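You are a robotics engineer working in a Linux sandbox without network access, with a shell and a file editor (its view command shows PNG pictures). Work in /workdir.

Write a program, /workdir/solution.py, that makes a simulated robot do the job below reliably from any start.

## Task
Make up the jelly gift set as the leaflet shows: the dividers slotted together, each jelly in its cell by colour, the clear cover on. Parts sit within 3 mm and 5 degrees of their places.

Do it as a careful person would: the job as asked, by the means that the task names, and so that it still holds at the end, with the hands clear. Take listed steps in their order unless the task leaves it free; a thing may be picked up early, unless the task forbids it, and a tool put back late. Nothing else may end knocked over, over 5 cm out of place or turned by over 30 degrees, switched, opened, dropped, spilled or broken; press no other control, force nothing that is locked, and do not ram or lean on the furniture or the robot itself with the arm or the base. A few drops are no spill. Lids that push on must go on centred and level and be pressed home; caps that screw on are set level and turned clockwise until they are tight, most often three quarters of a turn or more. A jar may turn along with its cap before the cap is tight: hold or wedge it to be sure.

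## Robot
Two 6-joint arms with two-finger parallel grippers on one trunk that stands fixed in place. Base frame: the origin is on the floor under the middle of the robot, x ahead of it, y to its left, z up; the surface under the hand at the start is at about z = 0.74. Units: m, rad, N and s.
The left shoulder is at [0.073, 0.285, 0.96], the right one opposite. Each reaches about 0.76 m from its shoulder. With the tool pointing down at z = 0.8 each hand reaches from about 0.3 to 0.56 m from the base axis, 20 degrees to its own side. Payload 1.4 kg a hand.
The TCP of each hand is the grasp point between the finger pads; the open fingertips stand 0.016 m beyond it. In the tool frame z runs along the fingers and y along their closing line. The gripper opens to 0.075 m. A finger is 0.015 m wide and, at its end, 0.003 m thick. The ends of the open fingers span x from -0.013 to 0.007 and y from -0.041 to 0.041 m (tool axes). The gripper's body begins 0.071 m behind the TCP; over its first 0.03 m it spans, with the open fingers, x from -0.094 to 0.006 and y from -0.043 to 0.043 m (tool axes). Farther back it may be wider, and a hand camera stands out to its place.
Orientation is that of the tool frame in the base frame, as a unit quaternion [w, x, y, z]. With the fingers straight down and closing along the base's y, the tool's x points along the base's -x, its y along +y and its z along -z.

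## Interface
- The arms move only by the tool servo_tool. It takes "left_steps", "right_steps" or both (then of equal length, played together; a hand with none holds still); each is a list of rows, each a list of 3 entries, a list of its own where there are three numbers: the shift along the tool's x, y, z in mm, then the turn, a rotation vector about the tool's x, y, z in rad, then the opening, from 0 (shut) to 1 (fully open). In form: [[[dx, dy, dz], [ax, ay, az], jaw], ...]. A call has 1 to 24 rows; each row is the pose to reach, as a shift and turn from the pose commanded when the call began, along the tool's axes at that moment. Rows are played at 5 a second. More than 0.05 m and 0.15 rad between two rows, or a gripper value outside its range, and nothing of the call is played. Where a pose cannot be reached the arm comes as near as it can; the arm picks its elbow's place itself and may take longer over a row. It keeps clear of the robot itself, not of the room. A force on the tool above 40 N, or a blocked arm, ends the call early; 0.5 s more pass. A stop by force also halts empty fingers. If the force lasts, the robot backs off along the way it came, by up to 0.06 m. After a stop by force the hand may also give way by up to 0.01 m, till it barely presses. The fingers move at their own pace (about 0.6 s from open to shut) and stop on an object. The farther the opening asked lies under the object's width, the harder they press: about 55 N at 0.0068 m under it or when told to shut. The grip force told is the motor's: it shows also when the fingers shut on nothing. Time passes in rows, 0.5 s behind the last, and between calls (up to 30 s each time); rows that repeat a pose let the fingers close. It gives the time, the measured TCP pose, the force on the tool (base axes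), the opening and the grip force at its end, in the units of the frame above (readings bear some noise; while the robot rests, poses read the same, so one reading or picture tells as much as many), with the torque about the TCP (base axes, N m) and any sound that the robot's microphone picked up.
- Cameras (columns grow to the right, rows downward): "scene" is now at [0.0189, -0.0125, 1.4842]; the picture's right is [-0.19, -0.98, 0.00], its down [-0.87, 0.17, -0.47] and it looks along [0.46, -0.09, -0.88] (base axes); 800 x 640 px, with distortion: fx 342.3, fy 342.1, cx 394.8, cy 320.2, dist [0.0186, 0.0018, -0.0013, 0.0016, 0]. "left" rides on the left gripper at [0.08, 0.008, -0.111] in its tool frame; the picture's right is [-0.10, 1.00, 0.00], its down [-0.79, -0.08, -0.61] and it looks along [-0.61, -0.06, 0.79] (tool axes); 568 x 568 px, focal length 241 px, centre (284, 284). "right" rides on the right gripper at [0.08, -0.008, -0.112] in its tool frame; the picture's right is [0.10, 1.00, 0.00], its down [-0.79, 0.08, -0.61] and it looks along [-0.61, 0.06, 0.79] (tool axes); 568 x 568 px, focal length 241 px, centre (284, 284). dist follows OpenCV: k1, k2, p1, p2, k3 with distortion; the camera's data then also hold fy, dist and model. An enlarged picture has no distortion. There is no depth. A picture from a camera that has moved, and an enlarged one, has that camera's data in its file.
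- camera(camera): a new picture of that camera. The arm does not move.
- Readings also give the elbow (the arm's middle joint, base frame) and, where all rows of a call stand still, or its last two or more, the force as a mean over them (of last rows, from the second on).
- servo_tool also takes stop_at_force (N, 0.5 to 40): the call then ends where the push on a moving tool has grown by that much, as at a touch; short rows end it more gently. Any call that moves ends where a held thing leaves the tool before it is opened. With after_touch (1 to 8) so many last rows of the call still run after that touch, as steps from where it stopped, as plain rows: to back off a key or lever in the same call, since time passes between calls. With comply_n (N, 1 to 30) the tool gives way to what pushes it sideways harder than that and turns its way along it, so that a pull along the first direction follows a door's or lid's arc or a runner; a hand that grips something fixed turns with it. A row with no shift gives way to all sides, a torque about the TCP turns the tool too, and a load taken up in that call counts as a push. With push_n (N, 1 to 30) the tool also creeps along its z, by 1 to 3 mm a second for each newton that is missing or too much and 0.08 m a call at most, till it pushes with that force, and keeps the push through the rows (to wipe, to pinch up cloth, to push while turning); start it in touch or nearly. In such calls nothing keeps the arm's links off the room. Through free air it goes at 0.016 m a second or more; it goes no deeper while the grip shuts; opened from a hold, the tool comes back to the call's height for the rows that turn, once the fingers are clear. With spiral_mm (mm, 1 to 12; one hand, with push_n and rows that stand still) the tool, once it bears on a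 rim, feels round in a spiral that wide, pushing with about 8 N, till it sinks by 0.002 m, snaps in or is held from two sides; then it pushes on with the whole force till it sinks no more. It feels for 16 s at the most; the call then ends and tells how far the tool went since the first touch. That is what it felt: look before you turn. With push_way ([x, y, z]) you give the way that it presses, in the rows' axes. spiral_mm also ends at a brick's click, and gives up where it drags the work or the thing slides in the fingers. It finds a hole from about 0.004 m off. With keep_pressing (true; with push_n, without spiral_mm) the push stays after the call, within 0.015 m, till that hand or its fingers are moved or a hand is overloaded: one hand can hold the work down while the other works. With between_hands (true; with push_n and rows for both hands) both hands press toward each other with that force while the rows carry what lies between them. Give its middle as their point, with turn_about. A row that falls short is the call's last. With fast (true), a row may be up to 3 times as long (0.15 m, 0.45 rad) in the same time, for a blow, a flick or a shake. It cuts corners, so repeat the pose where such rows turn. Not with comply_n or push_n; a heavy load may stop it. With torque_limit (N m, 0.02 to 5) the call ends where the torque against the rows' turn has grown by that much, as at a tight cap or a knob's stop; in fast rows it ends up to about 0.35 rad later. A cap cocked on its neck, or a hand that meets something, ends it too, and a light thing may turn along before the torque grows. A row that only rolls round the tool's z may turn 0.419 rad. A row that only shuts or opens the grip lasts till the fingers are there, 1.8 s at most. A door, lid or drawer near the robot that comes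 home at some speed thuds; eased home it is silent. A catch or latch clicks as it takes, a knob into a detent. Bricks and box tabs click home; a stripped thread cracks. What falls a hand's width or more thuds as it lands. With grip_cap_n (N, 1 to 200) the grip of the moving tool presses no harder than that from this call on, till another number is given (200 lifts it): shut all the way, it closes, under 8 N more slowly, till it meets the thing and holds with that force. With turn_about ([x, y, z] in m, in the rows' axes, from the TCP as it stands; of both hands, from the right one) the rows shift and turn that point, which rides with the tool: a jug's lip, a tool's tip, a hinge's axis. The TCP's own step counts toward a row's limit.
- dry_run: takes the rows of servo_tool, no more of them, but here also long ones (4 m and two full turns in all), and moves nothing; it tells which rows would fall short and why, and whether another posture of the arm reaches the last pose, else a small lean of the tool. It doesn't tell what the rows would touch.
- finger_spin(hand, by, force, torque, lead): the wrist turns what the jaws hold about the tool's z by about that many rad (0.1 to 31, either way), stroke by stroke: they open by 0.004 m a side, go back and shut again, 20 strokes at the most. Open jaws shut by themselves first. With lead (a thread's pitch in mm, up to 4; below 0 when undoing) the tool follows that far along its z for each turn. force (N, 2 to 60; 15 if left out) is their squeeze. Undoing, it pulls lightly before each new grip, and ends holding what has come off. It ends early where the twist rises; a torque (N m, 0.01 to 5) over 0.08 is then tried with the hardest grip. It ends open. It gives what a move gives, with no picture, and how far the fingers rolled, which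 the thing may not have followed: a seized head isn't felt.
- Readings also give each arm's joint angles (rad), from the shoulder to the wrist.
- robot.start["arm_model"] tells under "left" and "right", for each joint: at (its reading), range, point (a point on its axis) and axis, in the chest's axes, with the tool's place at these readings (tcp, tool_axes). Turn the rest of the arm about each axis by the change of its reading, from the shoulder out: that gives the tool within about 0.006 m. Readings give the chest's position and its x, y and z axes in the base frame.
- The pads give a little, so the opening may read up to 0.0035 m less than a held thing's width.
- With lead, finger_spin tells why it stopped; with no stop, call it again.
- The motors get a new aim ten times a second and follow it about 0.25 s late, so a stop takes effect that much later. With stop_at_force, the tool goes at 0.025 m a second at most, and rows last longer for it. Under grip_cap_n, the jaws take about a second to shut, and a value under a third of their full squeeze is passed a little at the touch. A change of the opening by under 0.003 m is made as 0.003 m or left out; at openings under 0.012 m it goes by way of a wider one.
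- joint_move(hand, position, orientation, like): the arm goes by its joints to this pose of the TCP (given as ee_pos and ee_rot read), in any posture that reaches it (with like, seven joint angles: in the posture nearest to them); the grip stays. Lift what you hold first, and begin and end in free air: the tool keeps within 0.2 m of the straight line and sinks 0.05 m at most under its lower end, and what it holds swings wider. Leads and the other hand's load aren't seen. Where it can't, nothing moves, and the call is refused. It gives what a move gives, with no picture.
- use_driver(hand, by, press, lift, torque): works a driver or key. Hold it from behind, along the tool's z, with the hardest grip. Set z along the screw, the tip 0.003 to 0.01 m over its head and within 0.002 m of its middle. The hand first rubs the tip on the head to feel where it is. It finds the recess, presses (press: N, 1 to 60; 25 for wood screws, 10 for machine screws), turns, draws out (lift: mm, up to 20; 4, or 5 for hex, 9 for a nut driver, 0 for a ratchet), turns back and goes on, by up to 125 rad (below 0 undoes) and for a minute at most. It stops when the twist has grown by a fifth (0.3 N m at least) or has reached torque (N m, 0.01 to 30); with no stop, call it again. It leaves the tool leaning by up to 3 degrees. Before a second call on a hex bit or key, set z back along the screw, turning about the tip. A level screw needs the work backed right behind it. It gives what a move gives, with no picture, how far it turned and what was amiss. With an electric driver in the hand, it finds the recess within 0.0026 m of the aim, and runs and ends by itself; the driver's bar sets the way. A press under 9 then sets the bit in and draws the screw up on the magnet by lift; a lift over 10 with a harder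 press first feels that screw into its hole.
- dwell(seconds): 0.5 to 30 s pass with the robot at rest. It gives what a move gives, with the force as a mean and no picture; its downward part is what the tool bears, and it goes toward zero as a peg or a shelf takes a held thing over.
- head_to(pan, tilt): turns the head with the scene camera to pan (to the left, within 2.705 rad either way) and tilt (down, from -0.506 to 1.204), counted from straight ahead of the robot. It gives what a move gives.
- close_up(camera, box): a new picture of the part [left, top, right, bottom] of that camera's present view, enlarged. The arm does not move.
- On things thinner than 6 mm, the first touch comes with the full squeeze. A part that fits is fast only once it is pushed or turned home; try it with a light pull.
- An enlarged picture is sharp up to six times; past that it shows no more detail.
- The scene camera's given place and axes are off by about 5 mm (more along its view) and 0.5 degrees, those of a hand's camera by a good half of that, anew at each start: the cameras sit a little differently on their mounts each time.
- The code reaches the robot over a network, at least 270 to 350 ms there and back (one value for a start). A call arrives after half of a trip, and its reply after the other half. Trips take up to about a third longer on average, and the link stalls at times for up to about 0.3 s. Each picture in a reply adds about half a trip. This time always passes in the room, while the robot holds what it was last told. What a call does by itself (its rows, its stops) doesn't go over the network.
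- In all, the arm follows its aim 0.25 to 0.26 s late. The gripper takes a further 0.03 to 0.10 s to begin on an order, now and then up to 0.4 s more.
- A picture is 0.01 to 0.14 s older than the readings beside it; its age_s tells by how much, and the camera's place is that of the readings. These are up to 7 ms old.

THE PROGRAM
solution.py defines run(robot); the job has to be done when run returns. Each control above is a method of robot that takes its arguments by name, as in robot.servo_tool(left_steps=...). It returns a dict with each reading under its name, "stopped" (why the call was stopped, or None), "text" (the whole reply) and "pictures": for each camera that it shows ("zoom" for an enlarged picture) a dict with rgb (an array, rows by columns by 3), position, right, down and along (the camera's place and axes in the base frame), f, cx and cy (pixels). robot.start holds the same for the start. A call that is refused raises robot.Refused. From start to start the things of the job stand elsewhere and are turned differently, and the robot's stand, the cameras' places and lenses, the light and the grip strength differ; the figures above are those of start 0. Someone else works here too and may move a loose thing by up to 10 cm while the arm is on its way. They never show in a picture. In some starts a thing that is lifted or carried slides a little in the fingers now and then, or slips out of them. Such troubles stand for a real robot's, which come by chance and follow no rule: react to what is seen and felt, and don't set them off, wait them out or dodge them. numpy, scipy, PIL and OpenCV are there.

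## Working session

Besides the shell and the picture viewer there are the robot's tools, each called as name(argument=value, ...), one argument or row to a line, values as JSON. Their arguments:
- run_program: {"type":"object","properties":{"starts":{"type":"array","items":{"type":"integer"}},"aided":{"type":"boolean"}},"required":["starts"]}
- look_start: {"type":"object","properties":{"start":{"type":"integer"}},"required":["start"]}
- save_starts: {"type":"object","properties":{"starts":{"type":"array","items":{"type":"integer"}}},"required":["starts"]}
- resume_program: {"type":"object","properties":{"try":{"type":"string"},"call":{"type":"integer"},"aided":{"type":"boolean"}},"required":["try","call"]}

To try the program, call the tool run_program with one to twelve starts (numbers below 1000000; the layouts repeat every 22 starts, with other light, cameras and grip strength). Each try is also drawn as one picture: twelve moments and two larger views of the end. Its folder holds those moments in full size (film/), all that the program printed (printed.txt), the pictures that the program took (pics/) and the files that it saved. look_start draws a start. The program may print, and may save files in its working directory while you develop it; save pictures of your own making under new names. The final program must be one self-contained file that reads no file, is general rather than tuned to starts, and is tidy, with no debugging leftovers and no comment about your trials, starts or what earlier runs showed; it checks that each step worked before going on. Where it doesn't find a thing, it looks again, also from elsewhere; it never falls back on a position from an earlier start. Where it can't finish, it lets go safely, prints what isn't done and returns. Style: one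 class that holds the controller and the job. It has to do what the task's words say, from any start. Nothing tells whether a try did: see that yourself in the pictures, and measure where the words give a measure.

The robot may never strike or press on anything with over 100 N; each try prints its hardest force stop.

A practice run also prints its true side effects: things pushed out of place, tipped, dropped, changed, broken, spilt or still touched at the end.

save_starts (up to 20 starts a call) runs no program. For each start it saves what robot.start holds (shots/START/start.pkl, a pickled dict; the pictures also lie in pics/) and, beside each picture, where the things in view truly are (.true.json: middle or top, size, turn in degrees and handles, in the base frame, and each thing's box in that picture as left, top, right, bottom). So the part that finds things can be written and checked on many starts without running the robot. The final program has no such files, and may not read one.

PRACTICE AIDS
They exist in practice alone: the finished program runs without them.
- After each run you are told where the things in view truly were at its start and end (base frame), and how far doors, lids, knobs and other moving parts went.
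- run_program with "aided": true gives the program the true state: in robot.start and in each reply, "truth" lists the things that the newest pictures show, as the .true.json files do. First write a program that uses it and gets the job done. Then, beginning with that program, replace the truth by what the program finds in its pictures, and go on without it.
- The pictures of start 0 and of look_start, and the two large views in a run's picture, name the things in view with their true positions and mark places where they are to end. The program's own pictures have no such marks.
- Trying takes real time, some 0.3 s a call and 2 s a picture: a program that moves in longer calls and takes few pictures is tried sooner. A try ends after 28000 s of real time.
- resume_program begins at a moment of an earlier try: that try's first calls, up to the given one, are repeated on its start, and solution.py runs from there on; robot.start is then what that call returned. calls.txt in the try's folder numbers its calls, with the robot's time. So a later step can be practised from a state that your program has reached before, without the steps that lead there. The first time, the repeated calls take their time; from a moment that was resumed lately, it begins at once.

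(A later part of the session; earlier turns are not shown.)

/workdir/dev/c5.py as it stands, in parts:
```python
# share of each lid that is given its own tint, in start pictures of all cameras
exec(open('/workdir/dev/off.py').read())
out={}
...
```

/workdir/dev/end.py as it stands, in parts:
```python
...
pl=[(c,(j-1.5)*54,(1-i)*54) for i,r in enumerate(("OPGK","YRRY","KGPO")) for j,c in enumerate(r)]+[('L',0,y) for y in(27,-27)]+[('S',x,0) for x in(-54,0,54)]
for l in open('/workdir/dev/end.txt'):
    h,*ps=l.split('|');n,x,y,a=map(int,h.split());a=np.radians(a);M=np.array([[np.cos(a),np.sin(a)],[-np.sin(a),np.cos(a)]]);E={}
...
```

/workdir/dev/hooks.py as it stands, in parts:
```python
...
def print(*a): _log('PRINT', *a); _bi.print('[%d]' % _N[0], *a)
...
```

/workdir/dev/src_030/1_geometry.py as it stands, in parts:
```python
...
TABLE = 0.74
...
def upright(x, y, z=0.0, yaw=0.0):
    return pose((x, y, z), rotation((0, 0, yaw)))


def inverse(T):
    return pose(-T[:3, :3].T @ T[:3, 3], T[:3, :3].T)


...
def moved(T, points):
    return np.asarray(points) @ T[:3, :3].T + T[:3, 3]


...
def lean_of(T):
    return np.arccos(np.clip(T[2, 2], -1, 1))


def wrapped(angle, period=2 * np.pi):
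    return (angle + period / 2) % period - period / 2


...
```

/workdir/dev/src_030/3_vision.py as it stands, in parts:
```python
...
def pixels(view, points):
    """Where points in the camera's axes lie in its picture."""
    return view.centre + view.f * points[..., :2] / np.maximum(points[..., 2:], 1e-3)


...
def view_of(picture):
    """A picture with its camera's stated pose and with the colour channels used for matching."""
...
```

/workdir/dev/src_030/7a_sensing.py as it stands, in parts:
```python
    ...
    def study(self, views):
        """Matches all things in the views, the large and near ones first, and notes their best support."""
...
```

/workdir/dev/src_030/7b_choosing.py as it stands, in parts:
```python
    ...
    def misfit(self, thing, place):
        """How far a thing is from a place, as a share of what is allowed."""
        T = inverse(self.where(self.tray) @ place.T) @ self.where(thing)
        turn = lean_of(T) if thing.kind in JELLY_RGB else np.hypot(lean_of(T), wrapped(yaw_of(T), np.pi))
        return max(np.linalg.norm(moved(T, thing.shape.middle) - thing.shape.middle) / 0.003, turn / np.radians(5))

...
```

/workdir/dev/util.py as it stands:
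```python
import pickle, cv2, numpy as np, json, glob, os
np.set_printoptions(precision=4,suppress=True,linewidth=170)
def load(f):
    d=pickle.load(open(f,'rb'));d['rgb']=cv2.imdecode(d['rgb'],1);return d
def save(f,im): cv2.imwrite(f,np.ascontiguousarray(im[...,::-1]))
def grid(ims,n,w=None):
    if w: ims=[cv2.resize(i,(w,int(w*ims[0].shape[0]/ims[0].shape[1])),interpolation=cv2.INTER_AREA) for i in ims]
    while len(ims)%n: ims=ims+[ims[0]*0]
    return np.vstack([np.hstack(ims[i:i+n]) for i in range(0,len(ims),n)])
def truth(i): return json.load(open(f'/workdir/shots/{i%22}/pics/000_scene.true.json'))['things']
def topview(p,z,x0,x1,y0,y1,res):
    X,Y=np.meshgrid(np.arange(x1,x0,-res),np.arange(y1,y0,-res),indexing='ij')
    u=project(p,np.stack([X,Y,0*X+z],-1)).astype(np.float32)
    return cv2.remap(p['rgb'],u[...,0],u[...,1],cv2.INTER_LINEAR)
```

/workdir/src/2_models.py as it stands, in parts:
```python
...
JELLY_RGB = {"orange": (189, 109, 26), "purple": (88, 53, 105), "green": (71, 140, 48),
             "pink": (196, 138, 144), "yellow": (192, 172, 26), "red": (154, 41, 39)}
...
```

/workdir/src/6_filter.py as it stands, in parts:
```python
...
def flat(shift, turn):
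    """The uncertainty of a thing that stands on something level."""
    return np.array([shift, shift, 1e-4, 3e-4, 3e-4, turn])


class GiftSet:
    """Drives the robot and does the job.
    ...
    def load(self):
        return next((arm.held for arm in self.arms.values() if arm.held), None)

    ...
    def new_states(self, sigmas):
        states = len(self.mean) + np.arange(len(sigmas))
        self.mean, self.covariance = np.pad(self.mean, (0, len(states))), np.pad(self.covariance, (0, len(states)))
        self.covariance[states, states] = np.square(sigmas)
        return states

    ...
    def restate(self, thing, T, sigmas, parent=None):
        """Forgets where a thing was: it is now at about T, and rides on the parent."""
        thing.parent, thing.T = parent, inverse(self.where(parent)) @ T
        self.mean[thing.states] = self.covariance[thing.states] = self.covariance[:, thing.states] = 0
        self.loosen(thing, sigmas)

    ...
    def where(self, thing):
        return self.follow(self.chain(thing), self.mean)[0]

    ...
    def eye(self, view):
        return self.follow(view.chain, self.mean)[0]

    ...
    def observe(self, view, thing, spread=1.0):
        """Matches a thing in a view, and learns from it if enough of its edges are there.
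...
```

```bash
cd /workdir && cat > dev/endpic.py <<'EOF'
# measures the parts that the truth doesn't list from a try's last pictures, and draws the set from above
exec(open('/workdir/dev/off.py').read())
ims=[];ends={l.split()[0]:l for l in open('dev/end.txt')}
for d in sorted(glob.glob('runs/'+sys.argv[1]+'_*')):
    n=d.split('start')[1];x,y,a=map(int,ends[n].split('|')[0].split()[1:])
    job=GiftSet(Record(start=pickle.load(open('shots/0/start.pkl','rb')),Refused=KeyError));job.arms={}
    fs=sorted(glob.glob(d+'/pics/*_zoom.png'),key=lambda f:int(os.path.basename(f).split('_')[0]))[-2:];vs=[]
    for f in fs:
        j=json.load(open(f[:-3]+'json'));v=view_of(dict(j,rgb=cv2.imread(f)[...,::-1]));v.arm,v.chain=None,[(v.stated,job.scene_states,np.eye(6))];vs.append(v)
    tray=job.tray;job.restate(tray,upright(x/1e3,y/1e3,TABLE,wrapped(np.radians(a)+.9,np.pi)-.9),flat(.0005,.005));tray.found=True;P=[]
    for p in sum(job.steps,[]):
        t=next(t for t in job.roster if t.kind==p.kind and not t.found);t.found=True;P.append((t,p))
        job.restate(t,job.where(tray)@p.T,np.array([.003,.003,.003,.02,.02,.02]) if p.kind=='cover' else flat(.003,.001) if p.kind in JELLY_RGB else flat(.0005,.003),tray)
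    for v in vs: job.observe(v,tray)
    job.study(vs)
    print(n,*('%s %.1f(%d%%)'%(t.kind[:2],3*job.misfit(t,p),100*(t.support or 0)) for t,p in P if t.kind in('orange','purple','cover')))
    X,Y=np.meshgrid(np.arange(-.135,.135,.0006),np.arange(.11,-.13,-.0006));Q=moved(job.where(tray),np.dstack([X,Y,0*X+.05]))
    U=[pixels(v,moved(inverse(job.eye(v)),Q)).astype(np.float32) for v in vs];im=np.max([cv2.remap(v.rgb,u,None,cv2.INTER_LINEAR) for v,u in zip(vs,U)],0).astype(np.uint8).copy()
    for t,p in P:
        if t.kind in JELLY_RGB: cv2.circle(im,(int(16*(p.T[0,3]+.135)/.0006),int(16*(.11-p.T[1,3])/.0006)),int(16*25.5/.6),(0,0,0),1,cv2.LINE_AA,4)
    cv2.putText(im,n,(4,16),0,.6,(0,0,255),2);ims.append(im)
save('v/a.png',grid(ims,4))
EOF
rm -f v/a.png; python3 dev/endpic.py 031
```

```text
1000 or 0.3(96%) pu 1.3(91%) pu 0.3(89%) or 0.8(94%) co 1.3(86%)
1001 or 0.4(94%) pu 0.9(91%) pu 1.0(84%) or 0.9(88%) co 1.5(79%)
1002 or 0.3(96%) pu 1.3(90%) pu 0.6(89%) or 0.8(95%) co 1.0(88%)
1003 or 1.5(86%) pu 1.0(86%) pu 0.9(81%) or 0.8(94%) co 2.0(91%)
1004 or 1.1(99%) pu 1.8(88%) pu 0.4(89%) or 0.2(94%) co 3.0(85%)
1005 or 0.9(96%) pu 0.3(86%) pu 1.3(89%) or 0.4(94%) co 2.0(93%)
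1006 or 1.2(95%) pu 1.0(95%) pu 0.6(90%) or 0.4(95%) co 2.7(94%)
1007 or 2.1(92%) pu 0.8(90%) pu 0.6(89%) or 0.2(87%) co 1.3(88%)
1008 or 0.7(95%) pu 0.7(93%) pu 1.1(86%) or 1.2(94%) co 1.4(90%)
1009 or 0.9(97%) pu 0.7(90%) pu 1.1(96%) or 0.9(96%) co 1.7(91%)
1010 or 1.1(93%) pu 1.4(92%) pu 1.4(94%) or 1.6(93%) co 1.1(87%)
1011 or 1.4(97%) pu 1.8(87%) pu 1.5(92%) or 0.8(95%) co 0.9(91%)
```

View /workdir/v/a.png

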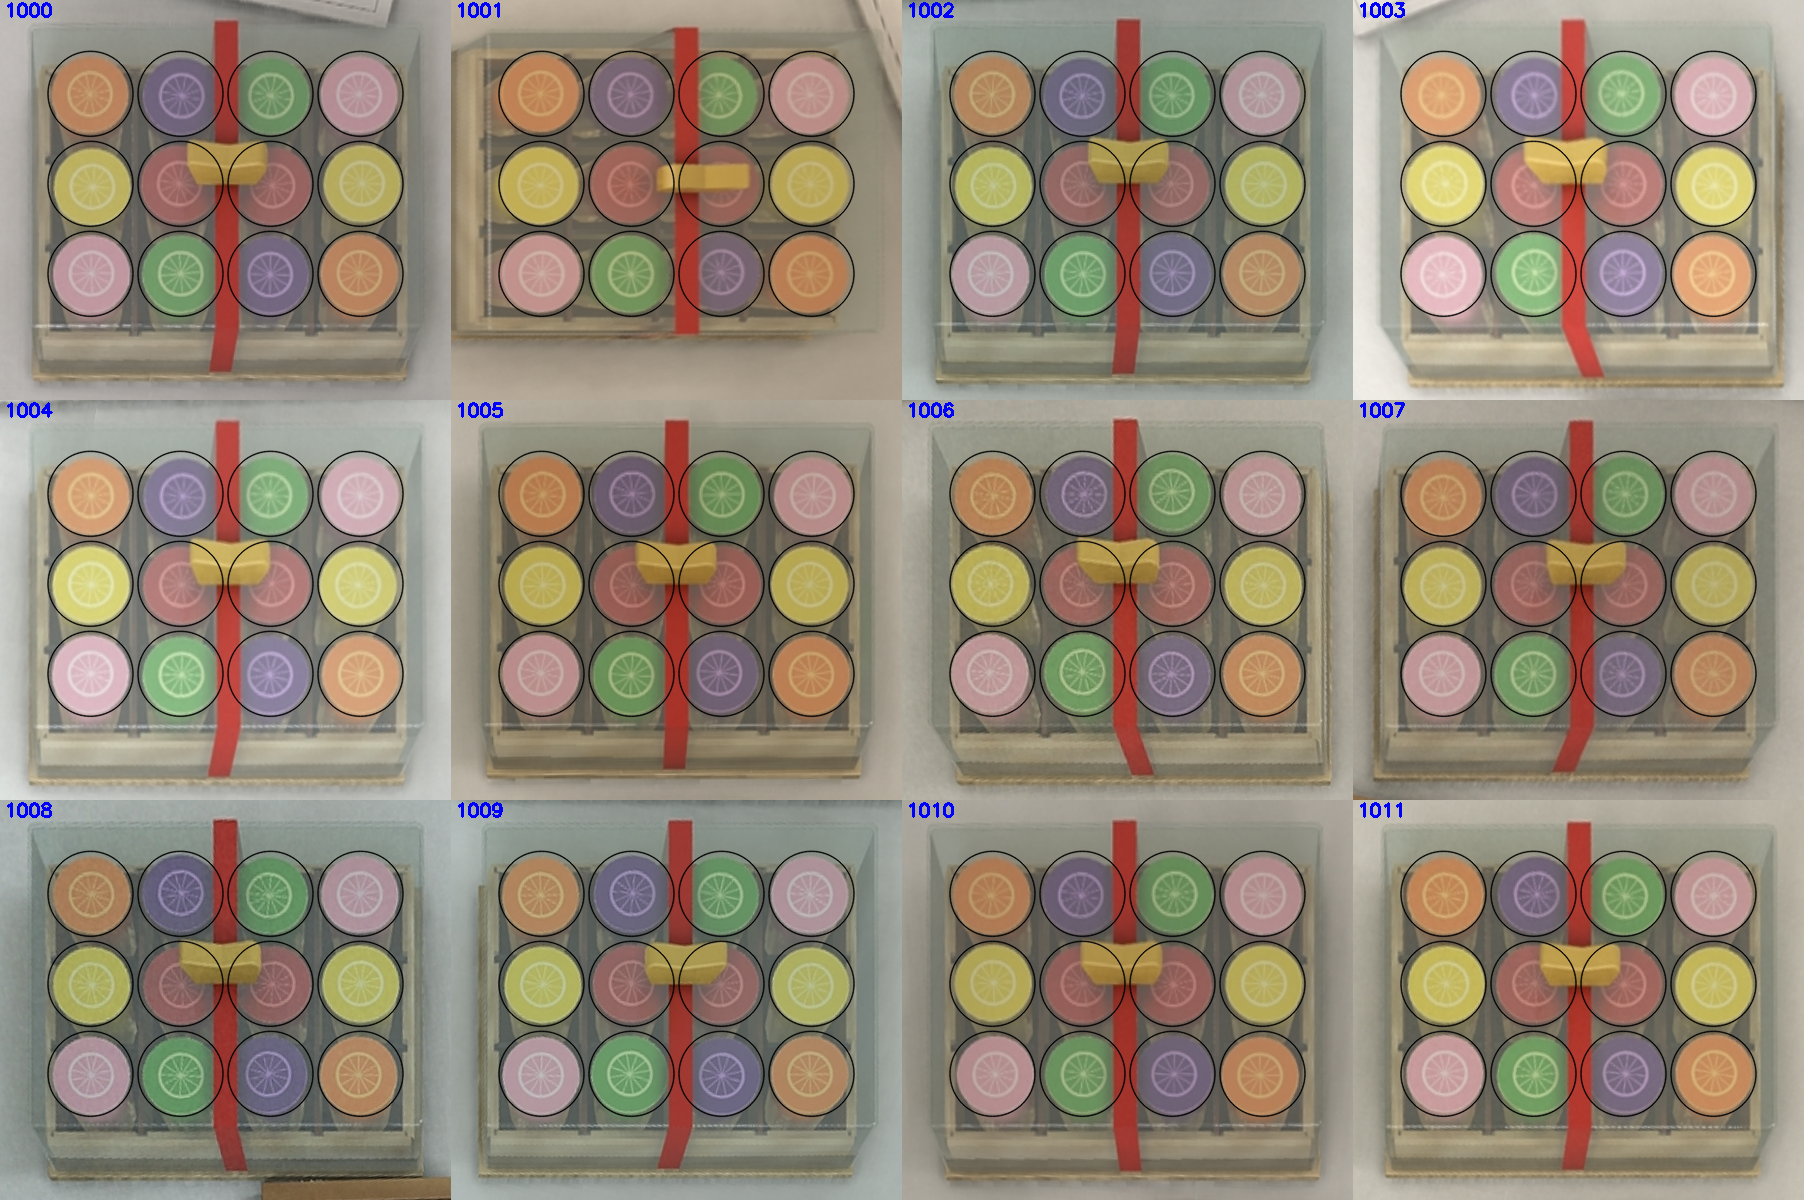

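```bash
cd /workdir && cat > dev/endcov.py <<'EOF'
# the cover's place on the tray from the head's and the hand's last pictures together
exec(open('/workdir/dev/off.py').read())
ends={l.split()[0]:l for l in open('dev/end.txt')}
for d in sorted(glob.glob('runs/'+sys.argv[1]+'_*')):
    n=d.split('start')[1];x,y,a=map(int,ends[n].split('|')[0].split()[1:])
    job=GiftSet(Record(start=pickle.load(open('shots/0/start.pkl','rb')),Refused=KeyError));job.arms={}
    fs=sorted(glob.glob(d+'/pics/*.png'),key=lambda f:int(os.path.basename(f).split('_')[0]));hand=[f for f in fs if 'zoom' not in f][-1];vs=[]
    for f in fs[-2:]+[hand]:
        j=json.load(open(f[:-3]+'json'));v=view_of(dict(j,rgb=cv2.imread(f)[...,::-1]));v.arm=None;vs.append(v)
        v.chain=[(v.stated,job.scene_states if f!=hand else job.new_states([.01,.01,.01,.05,.05,.05]),np.eye(6))]
    tray=job.tray;job.restate(tray,upright(x/1e3,y/1e3,TABLE,wrapped(np.radians(a)+.9,np.pi)-.9),flat(.0005,.005));tray.found=True;P=[]
    for p in sum(job.steps,[]):
        t=next(t for t in job.roster if t.kind==p.kind and not t.found);t.found=True;P.append((t,p))
        job.restate(t,job.where(tray)@p.T,np.array([.003,.003,.003,.02,.02,.02]) if p.kind=='cover' else flat(.003,.001) if p.kind in JELLY_RGB else flat(.0005,.003),tray)
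    t,p=P[-1];err=lambda:(moved(inverse(job.where(tray)@p.T)@job.where(t),t.shape.middle)-t.shape.middle).round(4)*1e3
    for v in vs[:2]: job.observe(v,tray)
    def jellies(v):
        for u,q in P:
            if u.kind in JELLY_RGB: job.observe(v,u)
    for v in vs[:2]: jellies(v)
    s=job.observe(vs[2],tray);jellies(vs[2]);s=job.observe(vs[2],tray)
    sh=[job.observe(v,t) for v in vs[:2]];e0=err();sh.append(job.observe(vs[2],t))
    print(n,'head alone',e0,'with hand',err(),'= %.1f mm'%np.linalg.norm(err()),'lean %.1f'%np.degrees(lean_of(job.where(t))),np.round([s,*[x or 0 for x in sh]],2))
EOF
python3 dev/endcov.py 031
```

```text
1000 head alone [ 0.2  1.2 -1.1] with hand [0.1 0.5 0.1] = 0.5 mm lean 0.2 [0.62 0.83 0.86 0.79]
1001 head alone [ 1.   0.6 -1. ] with hand [ 0.7  0.6 -0.3] = 1.0 mm lean 0.0 [0.66 0.78 0.83 0.82]
1002 head alone [ 0.1  1.2 -0.7] with hand [ 0.1  0.7 -0. ] = 0.7 mm lean 0.0 [0.59 0.86 0.88 0.78]
1003 head alone [-1.5  1.4 -2. ] with hand [-1.1  0.3 -0.4] = 1.2 mm lean 0.0 [0.69 0.9  0.9  0.76]
1004 head alone [ 1.  2. -3.] with hand [ 0.6 -0.2 -0. ] = 0.6 mm lean 0.3 [0.48 0.83 0.87 0.82]
1005 head alone [ 0.   1.8 -1.5] with hand [ 0.   1.  -0.1] = 1.0 mm lean 0.1 [0.66 0.89 0.93 0.8 ]
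1006 head alone [ 0.4  1.1 -1.2] with hand [ 0.7  0.5 -0.5] = 1.0 mm lean 0.2 [0.77 0.91 0.91 0.85]
1007 head alone [ 0.3  0.9 -1.4] with hand [ 0.   0.2 -0.1] = 0.2 mm lean 0.1 [0.47 0.87 0.86 0.77]
1008 head alone [ 1.   1.5 -1.5] with hand [ 1.1  0.7 -0.4] = 1.4 mm lean 0.2 [0.79 0.9  0.68 0.84]
1009 head alone [ 1.3  1.2 -0.4] with hand [ 1.3  1.1 -0.1] = 1.7 mm lean 0.2 [0.73 0.9  0.89 0.8 ]
1010 head alone [-1.   0.5 -0.2] with hand [-1.   0.7 -0. ] = 1.2 mm lean 0.1 [0.64 0.87 0.26 0.76]
1011 head alone [-0.1  0.7 -1.2] with hand [-0.2 -0.   0. ] = 0.2 mm lean 0.2 [0.75 0.88 0.91 0.82]
```

run_program(
  starts=[1012,1013,1014,1015,1016,1017,1018,1019,1020,1021],
)

```text
start 1012: the program ran to its end; ended at 984 s after 532 calls; force stops 0; side effects: none; picture: runs/032_start1012/film.png
truly, at the start (base frame, m): wooden gift tray middle [0.501, -0.044, 0.757], turned -88.0 degrees; long divider middle [0.313, -0.007, 0.762], turned -106.0 degrees; long divider middle [0.348, -0.017, 0.762], turned -106.0 degrees; short divider middle [0.287, 0.224, 0.762], turned -93.0 degrees; short divider middle [0.323, 0.223, 0.762], turned -93.0 degrees; short divider middle [0.359, 0.221, 0.762], turned -93.0 degrees; orange jelly middle [0.293, -0.324, 0.762], turned -162.0 degrees; purple jelly middle [0.354, -0.224, 0.762], turned -70.0 degrees; green jelly middle [0.572, -0.208, 0.762], turned -87.0 degrees; pink jelly middle [0.337, -0.397, 0.762], turned -96.0 degrees; yellow jelly middle [0.642, -0.363, 0.762], turned -149.0 degrees; red jelly middle [0.65, -0.15, 0.762], turned -72.0 degrees; red jelly middle [0.454, -0.479, 0.762], turned -89.0 degrees; yellow jelly middle [0.482, -0.409, 0.762], turned -88.0 degrees; pink jelly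 middle [0.468, -0.26, 0.762], turned -85.0 degrees; green jelly middle [0.355, -0.467, 0.762], turned 99.0 degrees
truly, at the end (base frame, m): wooden gift tray middle [0.501, -0.045, 0.757], turned -87.0 degrees; long divider middle [0.474, -0.046, 0.76], turned -87.0 degrees; long divider middle [0.528, -0.044, 0.76], turned -87.0 degrees; short divider middle [0.501, -0.045, 0.76], turned -178.0 degrees; short divider middle [0.498, 0.009, 0.76], turned 2.0 degrees; short divider middle [0.503, -0.099, 0.76], turned -177.0 degrees; orange jelly middle [0.45, -0.129, 0.768], turned 170.0 degrees; purple jelly middle [0.447, -0.075, 0.768], turned 28.0 degrees; green jelly middle [0.446, -0.02, 0.768], turned -47.0 degrees; pink jelly middle [0.443, 0.033, 0.768], turned 150.0 degrees; yellow jelly middle [0.506, -0.125, 0.768], turned -94.0 degrees; red jelly middle [0.502, -0.071, 0.768], turned -10.0 degrees; red jelly middle [0.499, -0.019, 0.768], turned -19.0 degrees; yellow jelly middle [0.497, 0.035, 0.768], turned -34.0 degrees; pink jelly middle [0.559, -0.124, 0.768], turned -76.0 degrees; green jelly middle [0.555, -0.07, 0.768], turned -124.0 degrees
the red doesn't come up: stopped in row 6 (right hand): the held thing left the tool; the commanded pose is now the measured one
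the pink doesn't come up: stopped in row 6 (right hand): the held thing left the tool; the commanded pose is now the measured one
the purple doesn't come up: stopped in row 7 (right hand): the held thing left the tool; the commanded pose is now the measured one
The gift set is made up.

start 1013: the program ran to its end; ended at 913 s after 514 calls; force stops 0; side effects: none; picture: runs/032_start1013/film.png
truly, at the start (base frame, m): wooden gift tray middle [0.585, -0.025, 0.757], turned -86.0 degrees; long divider middle [0.362, -0.061, 0.762], turned -103.0 degrees; long divider middle [0.397, -0.068, 0.762], turned -103.0 degrees; short divider middle [0.345, 0.238, 0.762], turned -87.0 degrees; short divider middle [0.381, 0.24, 0.762], turned -87.0 degrees; short divider middle [0.417, 0.241, 0.762], turned -87.0 degrees; orange jelly middle [0.343, -0.314, 0.762], turned -106.0 degrees; purple jelly middle [0.401, -0.242, 0.762], turned -94.0 degrees; green jelly middle [0.605, -0.208, 0.762], turned -40.0 degrees; pink jelly middle [0.403, -0.393, 0.762], turned -84.0 degrees; yellow jelly middle [0.724, -0.37, 0.762], turned 83.0 degrees; red jelly middle [0.564, -0.304, 0.762], turned 120.0 degrees; red jelly middle [0.486, -0.468, 0.762], turned -80.0 degrees; yellow jelly middle [0.567, -0.394, 0.762], turned -102.0 degrees; pink jelly middle [0.467, -0.249, 0.762], turned -84.0 degrees; green jelly middle [0.411, -0.485, 0.762], turned -7.0 degrees
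truly, at the end (base frame, m): wooden gift tray middle [0.564, -0.013, 0.757], turned -79.0 degrees; long divider middle [0.59, -0.008, 0.76], turned -79.0 degrees; long divider middle [0.538, -0.018, 0.76], turned -79.0 degrees; short divider middle [0.554, 0.04, 0.76], turned 11.0 degrees; short divider middle [0.575, -0.065, 0.76], turned -169.0 degrees; short divider middle [0.564, -0.013, 0.76], turned 11.0 degrees; orange jelly middle [0.527, -0.103, 0.768], turned 26.0 degrees; purple jelly middle [0.61, 0.023, 0.768], turned -75.0 degrees; green jelly middle [0.621, -0.028, 0.768], turned 32.0 degrees; pink jelly middle [0.495, 0.055, 0.768], turned -72.0 degrees; yellow jelly middle [0.58, -0.092, 0.768], turned 147.0 degrees; red jelly middle [0.568, -0.039, 0.768], turned 177.0 degrees; red jelly middle [0.558, 0.012, 0.768], turned 30.0 degrees; yellow jelly middle [0.549, 0.066, 0.768], turned -38.0 degrees; pink jelly middle [0.632, -0.082, 0.768], turned 11.0 degrees; green jelly middle [0.505, 0.002, 0.768], turned 133.0 degrees
The gift set is made up.

start 1014: the program ran to its end; ended at 875 s after 489 calls; force stops 0; side effects: none; picture: runs/032_start1014/film.png
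truly, at the start (base frame, m): wooden gift tray middle [0.542, -0.038, 0.757], turned -88.0 degrees; long divider middle [0.331, -0.014, 0.762], turned -93.0 degrees; long divider middle [0.367, -0.016, 0.762], turned -93.0 degrees; short divider middle [0.299, 0.263, 0.762], turned -102.0 degrees; short divider middle [0.334, 0.256, 0.762], turned -102.0 degrees; short divider middle [0.369, 0.249, 0.762], turned -102.0 degrees; orange jelly middle [0.287, -0.198, 0.762], turned -94.0 degrees; purple jelly middle [0.365, -0.225, 0.762], turned -69.0 degrees; green jelly middle [0.628, -0.215, 0.762], turned -60.0 degrees; pink jelly middle [0.379, -0.314, 0.762], turned -104.0 degrees; yellow jelly middle [0.628, -0.384, 0.762], turned 144.0 degrees; red jelly middle [0.632, -0.299, 0.762], turned -49.0 degrees; red jelly middle [0.452, -0.496, 0.762], turned 16.0 degrees; yellow jelly middle [0.53, -0.357, 0.762], turned 11.0 degrees; pink jelly middle [0.488, -0.208, 0.762], turned -63.0 degrees; green jelly middle [0.351, -0.474, 0.762], turned -67.0 degrees
truly, at the end (base frame, m): wooden gift tray middle [0.513, -0.027, 0.757], turned -89.0 degrees; long divider middle [0.486, -0.027, 0.76], turned -89.0 degrees; long divider middle [0.54, -0.026, 0.76], turned -89.0 degrees; short divider middle [0.514, -0.081, 0.76], turned -179.0 degrees; short divider middle [0.513, -0.027, 0.76], turned -179.0 degrees; short divider middle [0.512, 0.027, 0.76], turned -179.0 degrees; orange jelly middle [0.565, 0.054, 0.768], turned -71.0 degrees; purple jelly middle [0.459, -0.056, 0.768], turned -67.0 degrees; green jelly middle [0.459, -0.001, 0.768], turned -21.0 degrees; pink jelly middle [0.458, 0.052, 0.768], turned 3.0 degrees; yellow jelly middle [0.514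, -0.108, 0.768], turned -162.0 degrees; red jelly middle [0.513, -0.055, 0.768], turned -3.0 degrees; red jelly middle [0.512, 0.0, 0.768], turned 85.0 degrees; yellow jelly middle [0.512, 0.055, 0.768], turned 35.0 degrees; pink jelly middle [0.567, -0.107, 0.768], turned -32.0 degrees; green jelly middle [0.566, -0.053, 0.768], turned -51.0 degrees
The gift set is made up.

start 1015: the program ran to its end; ended at 945 s after 521 calls; force stops 0; side effects: none; picture: runs/032_start1015/film.png
truly, at the start (base frame, m): wooden gift tray middle [0.537, 0.004, 0.757], turned -90.0 degrees; long divider middle [0.371, -0.047, 0.762], turned -86.0 degrees; long divider middle [0.407, -0.045, 0.762], turned -86.0 degrees; short divider middle [0.356, 0.231, 0.762], turned -95.0 degrees; short divider middle [0.392, 0.228, 0.762], turned -95.0 degrees; short divider middle [0.428, 0.224, 0.762], turned -95.0 degrees; orange jelly middle [0.37, -0.27, 0.762], turned -56.0 degrees; purple jelly middle [0.41, -0.195, 0.762], turned -90.0 degrees; green jelly middle [0.588, -0.182, 0.762], turned 4.0 degrees; pink jelly middle [0.401, -0.351, 0.762], turned 117.0 degrees; yellow jelly middle [0.559, -0.387, 0.762], turned -93.0 degrees; red jelly middle [0.652, -0.255, 0.762], turned -44.0 degrees; red jelly middle [0.474, -0.459, 0.762], turned 174.0 degrees; yellow jelly middle [0.479, -0.341, 0.762], turned -113.0 degrees; pink jelly middle [0.498, -0.183, 0.762], turned -8.0 degrees; green jelly middle [0.382, -0.44, 0.762], turned -65.0 degrees
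truly, at the end (base frame, m): wooden gift tray middle [0.511, 0.028, 0.757], turned -83.0 degrees; long divider middle [0.538, 0.032, 0.76], turned -83.0 degrees; long divider middle [0.484, 0.025, 0.76], turned -83.0 degrees; short divider middle [0.504, 0.082, 0.76], turned 7.0 degrees; short divider middle [0.518, -0.025, 0.76], turned 7.0 degrees; orange jelly middle [0.554, 0.114, 0.768], turned -82.0 degrees; purple jelly middle [0.561, 0.062, 0.768], turned -83.0 degrees; green jelly middle [0.568, 0.007, 0.768], turned 41.0 degrees; pink jelly middle [0.448, 0.101, 0.768], turned 108.0 degrees; yellow jelly middle [0.501, 0.108, 0.768], turned -33.0 degrees; red jelly middle [0.515, 0.001, 0.768], turned 7.0 degrees; red jelly middle [0.508, 0.054, 0.768], turned -82.0 degrees; yellow jelly middle [0.521, -0.053, 0.768], turned -31.0 degrees; pink jelly middle [0.574, -0.045, 0.768], turned 66.0 degrees; green jelly middle [0.453, 0.048, 0.768], turned -50.0 degrees; purple jelly middle [0.461, -0.006, 0.768], turned 176.0 degrees
the orange doesn't come up: stopped in row 7 (left hand): the held thing left the tool; the commanded pose is now the measured one
The gift set is made up.

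start 1016: the program ran to its end; ended at 863 s after 463 calls; force stops 0; side effects: none; picture: runs/032_start1016/film.png
truly, at the start (base frame, m): wooden gift tray middle [0.555, -0.066, 0.757], turned -94.0 degrees; long divider middle [0.375, -0.059, 0.762], turned -90.0 degrees; long divider middle [0.411, -0.059, 0.762], turned -90.0 degrees; short divider middle [0.351, 0.293, 0.762], turned -109.0 degrees; short divider middle [0.385, 0.281, 0.762], turned -109.0 degrees; short divider middle [0.419, 0.269, 0.762], turned -109.0 degrees; orange jelly middle [0.406, -0.318, 0.762], turned 105.0 degrees; purple jelly middle [0.4, -0.234, 0.762], turned -106.0 degrees; green jelly middle [0.572, -0.242, 0.762], turned -92.0 degrees; pink jelly middle [0.377, -0.402, 0.762], turned 108.0 degrees; yellow jelly middle [0.562, -0.492, 0.762], turned 145.0 degrees; red jelly middle [0.626, -0.36, 0.762], turned 99.0 degrees; red jelly middle [0.478, -0.504, 0.762], turned 49.0 degrees; yellow jelly middle [0.486, -0.411, 0.762], turned -92.0 degrees; pink jelly middle [0.482, -0.24, 0.762], turned -32.0 degrees; green jelly middle [0.394, -0.512, 0.762], turned 101.0 degrees
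truly, at the end (base frame, m): wooden gift tray middle [0.531, -0.042, 0.757], turned -100.0 degrees; long divider middle [0.505, -0.037, 0.76], turned -100.0 degrees; long divider middle [0.558, -0.047, 0.76], turned -100.0 degrees; short divider middle [0.541, 0.011, 0.76], turned 170.0 degrees; short divider middle [0.532, -0.042, 0.76], turned 170.0 degrees; short divider middle [0.522, -0.095, 0.76], turned 170.0 degrees; orange jelly middle [0.599, 0.029, 0.768], turned -155.0 degrees; purple jelly middle [0.474, -0.059, 0.768], turned -27.0 degrees; green jelly middle [0.483, -0.005, 0.768], turned -66.0 degrees; pink jelly middle [0.493, 0.048, 0.768], turned 97.0 degrees; yellow jelly middle [0.517, -0.122, 0.768], turned -159.0 degrees; red jelly middle [0.526, -0.069, 0.768], turned 140.0 degrees; red jelly middle [0.535, -0.016, 0.768], turned 75.0 degrees; yellow jelly middle [0.545, 0.037, 0.768], turned -89.0 degrees; pink jelly middle [0.57, -0.131, 0.768], turned -36.0 degrees; green jelly middle [0.58, -0.078, 0.768], turned -135.0 degrees
The gift set is made up.

start 1017: the program ran to its end; ended at 875 s after 484 calls; force stops 0; side effects: none; picture: runs/032_start1017/film.png
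truly, at the start (base frame, m): wooden gift tray middle [0.535, -0.097, 0.757], turned -175.0 degrees; long divider middle [0.288, -0.128, 0.762], turned -92.0 degrees; long divider middle [0.324, -0.129, 0.762], turned -92.0 degrees; short divider middle [0.306, 0.128, 0.762], turned -109.0 degrees; short divider middle [0.34, 0.116, 0.762], turned -109.0 degrees; short divider middle [0.374, 0.105, 0.762], turned -109.0 degrees; orange jelly middle [0.401, -0.365, 0.762], turned -89.0 degrees; purple jelly middle [0.368, -0.298, 0.762], turned -108.0 degrees; green jelly middle [0.601, -0.256, 0.762], turned -166.0 degrees; pink jelly middle [0.298, -0.375, 0.762], turned -103.0 degrees; yellow jelly middle [0.668, -0.459, 0.762], turned -51.0 degrees; red jelly middle [0.57, -0.431, 0.762], turned -71.0 degrees; red jelly middle [0.33, -0.451, 0.762], turned -81.0 degrees; yellow jelly middle [0.455, -0.453, 0.762], turned -79.0 degrees; pink jelly middle [0.477, -0.258, 0.762], turned -93.0 degrees; green jelly middle [0.351, -0.542, 0.762], turned -118.0 degrees
truly, at the end (base frame, m): wooden gift tray middle [0.507, -0.105, 0.757], turned 162.0 degrees; long divider middle [0.498, -0.13, 0.76], turned 162.0 degrees; long divider middle [0.515, -0.079, 0.76], turned 162.0 degrees; short divider middle [0.558, -0.121, 0.76], turned -108.0 degrees; short divider middle [0.506, -0.104, 0.76], turned -108.0 degrees; short divider middle [0.456, -0.088, 0.76], turned -108.0 degrees; orange jelly middle [0.446, -0.029, 0.768], turned 133.0 degrees; purple jelly middle [0.497, -0.045, 0.768], turned -59.0 degrees; green jelly middle [0.465, -0.147, 0.768], turned -132.0 degrees; pink jelly middle [0.413, -0.13, 0.768], turned 21.0 degrees; yellow jelly middle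 [0.429, -0.081, 0.768], turned -9.0 degrees; red jelly middle [0.48, -0.097, 0.768], turned -30.0 degrees; red jelly middle [0.533, -0.113, 0.768], turned -92.0 degrees; yellow jelly middle [0.583, -0.131, 0.768], turned 0.0 degrees; pink jelly middle [0.599, -0.079, 0.768], turned -119.0 degrees; green jelly middle [0.549, -0.062, 0.768], turned -1.0 degrees
The gift set is made up.

start 1018: the program ran to its end; ended at 913 s after 512 calls; force stops 0; side effects: none; picture: runs/032_start1018/film.png
truly, at the start (base frame, m): wooden gift tray middle [0.541, -0.028, 0.757], turned 169.0 degrees; long divider middle [0.29, -0.037, 0.762], turned -79.0 degrees; long divider middle [0.325, -0.03, 0.762], turned -79.0 degrees; short divider middle [0.299, 0.234, 0.762], turned -94.0 degrees; short divider middle [0.335, 0.231, 0.762], turned -94.0 degrees; short divider middle [0.37, 0.228, 0.762], turned -94.0 degrees; orange jelly middle [0.296, -0.31, 0.762], turned -92.0 degrees; purple jelly middle [0.339, -0.193, 0.762], turned -47.0 degrees; green jelly middle [0.645, -0.26, 0.762], turned -88.0 degrees; pink jelly middle [0.299, -0.412, 0.762], turned -106.0 degrees; yellow jelly middle [0.554, -0.437, 0.762], turned -127.0 degrees; red jelly middle [0.524, -0.198, 0.762], turned 87.0 degrees; red jelly middle [0.448, -0.471, 0.762], turned -52.0 degrees; yellow jelly middle [0.372, -0.373, 0.762], turned -63.0 degrees; pink jelly middle [0.519, -0.313, 0.762], turned -157.0 degrees; green jelly middle [0.33, -0.492, 0.762], turned -90.0 degrees
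truly, at the end (base frame, m): wooden gift tray middle [0.54, -0.028, 0.757], turned 169.0 degrees; long divider middle [0.535, -0.055, 0.76], turned 169.0 degrees; long divider middle [0.546, -0.002, 0.76], turned -11.0 degrees; short divider middle [0.593, -0.039, 0.76], turned -101.0 degrees; short divider middle [0.54, -0.028, 0.76], turned -101.0 degrees; short divider middle [0.488, -0.017, 0.76], turned 79.0 degrees; orange jelly middle [0.471, 0.04, 0.768], turned -133.0 degrees; purple jelly middle [0.555, -0.087, 0.768], turned -103.0 degrees; green jelly middle [0.502, -0.076, 0.768], turned -54.0 degrees; pink jelly middle [0.451, -0.064, 0.768], turned -5.0 degrees; yellow jelly middle [0.62, -0.046, 0.768], turned -79.0 degrees; red jelly middle [0.566, -0.035, 0.768], turned 105.0 degrees; red jelly middle [0.515, -0.023, 0.768], turned 4.0 degrees; yellow jelly middle [0.462, -0.012, 0.768], turned -82.0 degrees; pink jelly middle [0.631, 0.008, 0.768], turned -94.0 degrees; green jelly middle [0.577, 0.018, 0.768], turned 42.0 degrees
The gift set is made up.

start 1019: the program ran to its end; ended at 907 s after 506 calls; force stops 0; side effects: none; picture: runs/032_start1019/film.png
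truly, at the start (base frame, m): wooden gift tray middle [0.518, -0.04, 0.757], turned -95.0 degrees; long divider middle [0.338, -0.04, 0.762], turned -80.0 degrees; long divider middle [0.373, -0.034, 0.762], turned -80.0 degrees; short divider middle [0.291, 0.232, 0.762], turned -88.0 degrees; short divider middle [0.327, 0.233, 0.762], turned -88.0 degrees; short divider middle [0.363, 0.235, 0.762], turned -88.0 degrees; orange jelly middle [0.298, -0.288, 0.762], turned -112.0 degrees; purple jelly middle [0.339, -0.195, 0.762], turned -100.0 degrees; green jelly middle [0.576, -0.248, 0.762], turned -35.0 degrees; pink jelly middle [0.302, -0.393, 0.762], turned -59.0 degrees; yellow jelly middle [0.511, -0.421, 0.762], turned -67.0 degrees; red jelly middle [0.59, -0.389, 0.762], turned 89.0 degrees; red jelly middle [0.436, -0.502, 0.762], turned -79.0 degrees; yellow jelly middle [0.435, -0.412, 0.762], turned -84.0 degrees; pink jelly middle [0.469, -0.233, 0.762], turned 149.0 degrees; green jelly middle [0.348, -0.464, 0.762], turned -80.0 degrees
truly, at the end (base frame, m): wooden gift tray middle [0.518, -0.04, 0.757], turned -95.0 degrees; long divider middle [0.545, -0.042, 0.76], turned -95.0 degrees; long divider middle [0.491, -0.037, 0.76], turned -95.0 degrees; short divider middle [0.518, -0.04, 0.76], turned 175.0 degrees; short divider middle [0.522, 0.014, 0.76], turned -5.0 degrees; short divider middle [0.514, -0.094, 0.76], turned 175.0 degrees; orange jelly middle [0.457, -0.116, 0.768], turned -155.0 degrees; purple jelly middle [0.463, -0.063, 0.768], turned -8.0 degrees; green jelly middle [0.466, -0.01, 0.768], turned -4.0 degrees; pink jelly middle [0.471, 0.044, 0.768], turned 78.0 degrees; yellow jelly middle [0.524, 0.041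, 0.768], turned 18.0 degrees; red jelly middle [0.515, -0.067, 0.768], turned 137.0 degrees; red jelly middle [0.518, -0.014, 0.768], turned 6.0 degrees; yellow jelly middle [0.512, -0.121, 0.768], turned -30.0 degrees; pink jelly middle [0.566, -0.125, 0.768], turned 151.0 degrees; green jelly middle [0.568, -0.07, 0.768], turned 57.0 degrees
The gift set is made up.

start 1020: the program ran to its end; ended at 842 s after 480 calls; force stops 0; side effects: none; picture: runs/032_start1020/film.png
truly, at the start (base frame, m): wooden gift tray middle [0.509, -0.125, 0.757], turned -3.0 degrees; long divider middle [0.295, -0.104, 0.762], turned -100.0 degrees; long divider middle [0.331, -0.11, 0.762], turned -100.0 degrees; short divider middle [0.291, 0.151, 0.762], turned -94.0 degrees; short divider middle [0.327, 0.148, 0.762], turned -94.0 degrees; short divider middle [0.363, 0.146, 0.762], turned -94.0 degrees; orange jelly middle [0.315, -0.365, 0.762], turned -31.0 degrees; purple jelly middle [0.334, -0.262, 0.762], turned -106.0 degrees; green jelly middle [0.5, -0.274, 0.762], turned -168.0 degrees; pink jelly middle [0.356, -0.482, 0.762], turned -64.0 degrees; yellow jelly middle [0.525, -0.472, 0.762], turned 130.0 degrees; red jelly middle [0.601, -0.325, 0.762], turned -61.0 degrees; red jelly middle [0.454, -0.518, 0.762], turned -179.0 degrees; yellow jelly middle [0.514, -0.387, 0.762], turned -82.0 degrees; pink jelly middle [0.406, -0.282, 0.762], turned -164.0 degrees; green jelly middle [0.332, -0.554, 0.762], turned 83.0 degrees
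truly, at the end (base frame, m): wooden gift tray middle [0.505, -0.125, 0.757], turned -3.0 degrees; long divider middle [0.504, -0.152, 0.76], turned 177.0 degrees; long divider middle [0.506, -0.098, 0.76], turned 177.0 degrees; short divider middle [0.559, -0.128, 0.76], turned -93.0 degrees; short divider middle [0.505, -0.125, 0.76], turned -93.0 degrees; short divider middle [0.451, -0.122, 0.76], turned -93.0 degrees; orange jelly middle [0.427, -0.067, 0.768], turned -102.0 degrees; purple jelly middle [0.529, -0.18, 0.768], turned 3.0 degrees; green jelly middle [0.534, -0.073, 0.768], turned -142.0 degrees; pink jelly middle [0.589, -0.075, 0.768], turned 75.0 degrees; yellow jelly middle [0.424, -0.121, 0.768], turned -156.0 degrees; red jelly middle [0.478, -0.124, 0.768], turned -19.0 degrees; red jelly middle [0.532, -0.127, 0.768], turned -108.0 degrees; yellow jelly middle [0.586, -0.129, 0.768], turned -25.0 degrees; pink jelly middle [0.422, -0.175, 0.768], turned -122.0 degrees; green jelly middle [0.475, -0.177, 0.768], turned 169.0 degrees
the yellow doesn't come up: stopped in row 5 (right hand): the held thing left the tool; the commanded pose is now the measured one
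The gift set is made up.

start 1021: the program ran to its end; ended at 906 s after 528 calls; force stops 0; side effects: none; picture: runs/032_start1021/film.png
truly, at the start (base frame, m): wooden gift tray middle [0.565, -0.095, 0.757], turned -82.0 degrees; long divider middle [0.376, -0.012, 0.762], turned -79.0 degrees; long divider middle [0.411, -0.005, 0.762], turned -79.0 degrees; short divider middle [0.361, 0.219, 0.762], turned -73.0 degrees; short divider middle [0.395, 0.23, 0.762], turned -73.0 degrees; short divider middle [0.429, 0.24, 0.762], turned -73.0 degrees; orange jelly middle [0.423, -0.383, 0.762], turned -96.0 degrees; purple jelly middle [0.401, -0.23, 0.762], turned -94.0 degrees; green jelly middle [0.642, -0.327, 0.762], turned -6.0 degrees; pink jelly middle [0.341, -0.415, 0.762], turned -76.0 degrees; yellow jelly middle [0.704, -0.507, 0.762], turned -125.0 degrees; red jelly middle [0.633, -0.412, 0.762], turned 88.0 degrees; red jelly middle [0.488, -0.532, 0.762], turned 22.0 degrees; yellow jelly middle [0.629, -0.477, 0.762], turned -93.0 degrees; pink jelly middle [0.476, -0.29, 0.762], turned -76.0 degrees; green jelly middle [0.401, -0.499, 0.762], turned -110.0 degrees
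truly, at the end (base frame, m): wooden gift tray middle [0.534, -0.083, 0.757], turned -98.0 degrees; long divider middle [0.561, -0.087, 0.76], turned -98.0 degrees; long divider middle [0.507, -0.079, 0.76], turned -98.0 degrees; short divider middle [0.527, -0.137, 0.76], turned 172.0 degrees; short divider middle [0.542, -0.03, 0.76], turned -8.0 degrees; orange jelly middle [0.597, -0.01, 0.768], turned -103.0 degrees; purple jelly middle [0.477, -0.102, 0.768], turned -117.0 degrees; green jelly middle [0.484, -0.05, 0.768], turned 31.0 degrees; pink jelly middle [0.492, 0.004, 0.768], turned 51.0 degrees; yellow jelly middle [0.523, -0.163, 0.768], turned -73.0 degrees; red jelly middle [0.53, -0.109, 0.768], turned 133.0 degrees; red jelly middle [0.538, -0.057, 0.768], turned 90.0 degrees; yellow jelly middle [0.545, -0.003, 0.768], turned -55.0 degrees; pink jelly middle [0.576, -0.17, 0.768], turned -54.0 degrees; green jelly middle [0.583, -0.118, 0.768], turned -95.0 degrees; purple jelly middle [0.591, -0.065, 0.768], turned -49.0 degrees
the cover doesn't come up: stopped in row 4 (left hand): the held thing left the tool; the commanded pose is now the measured one
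The gift set is made up.
```

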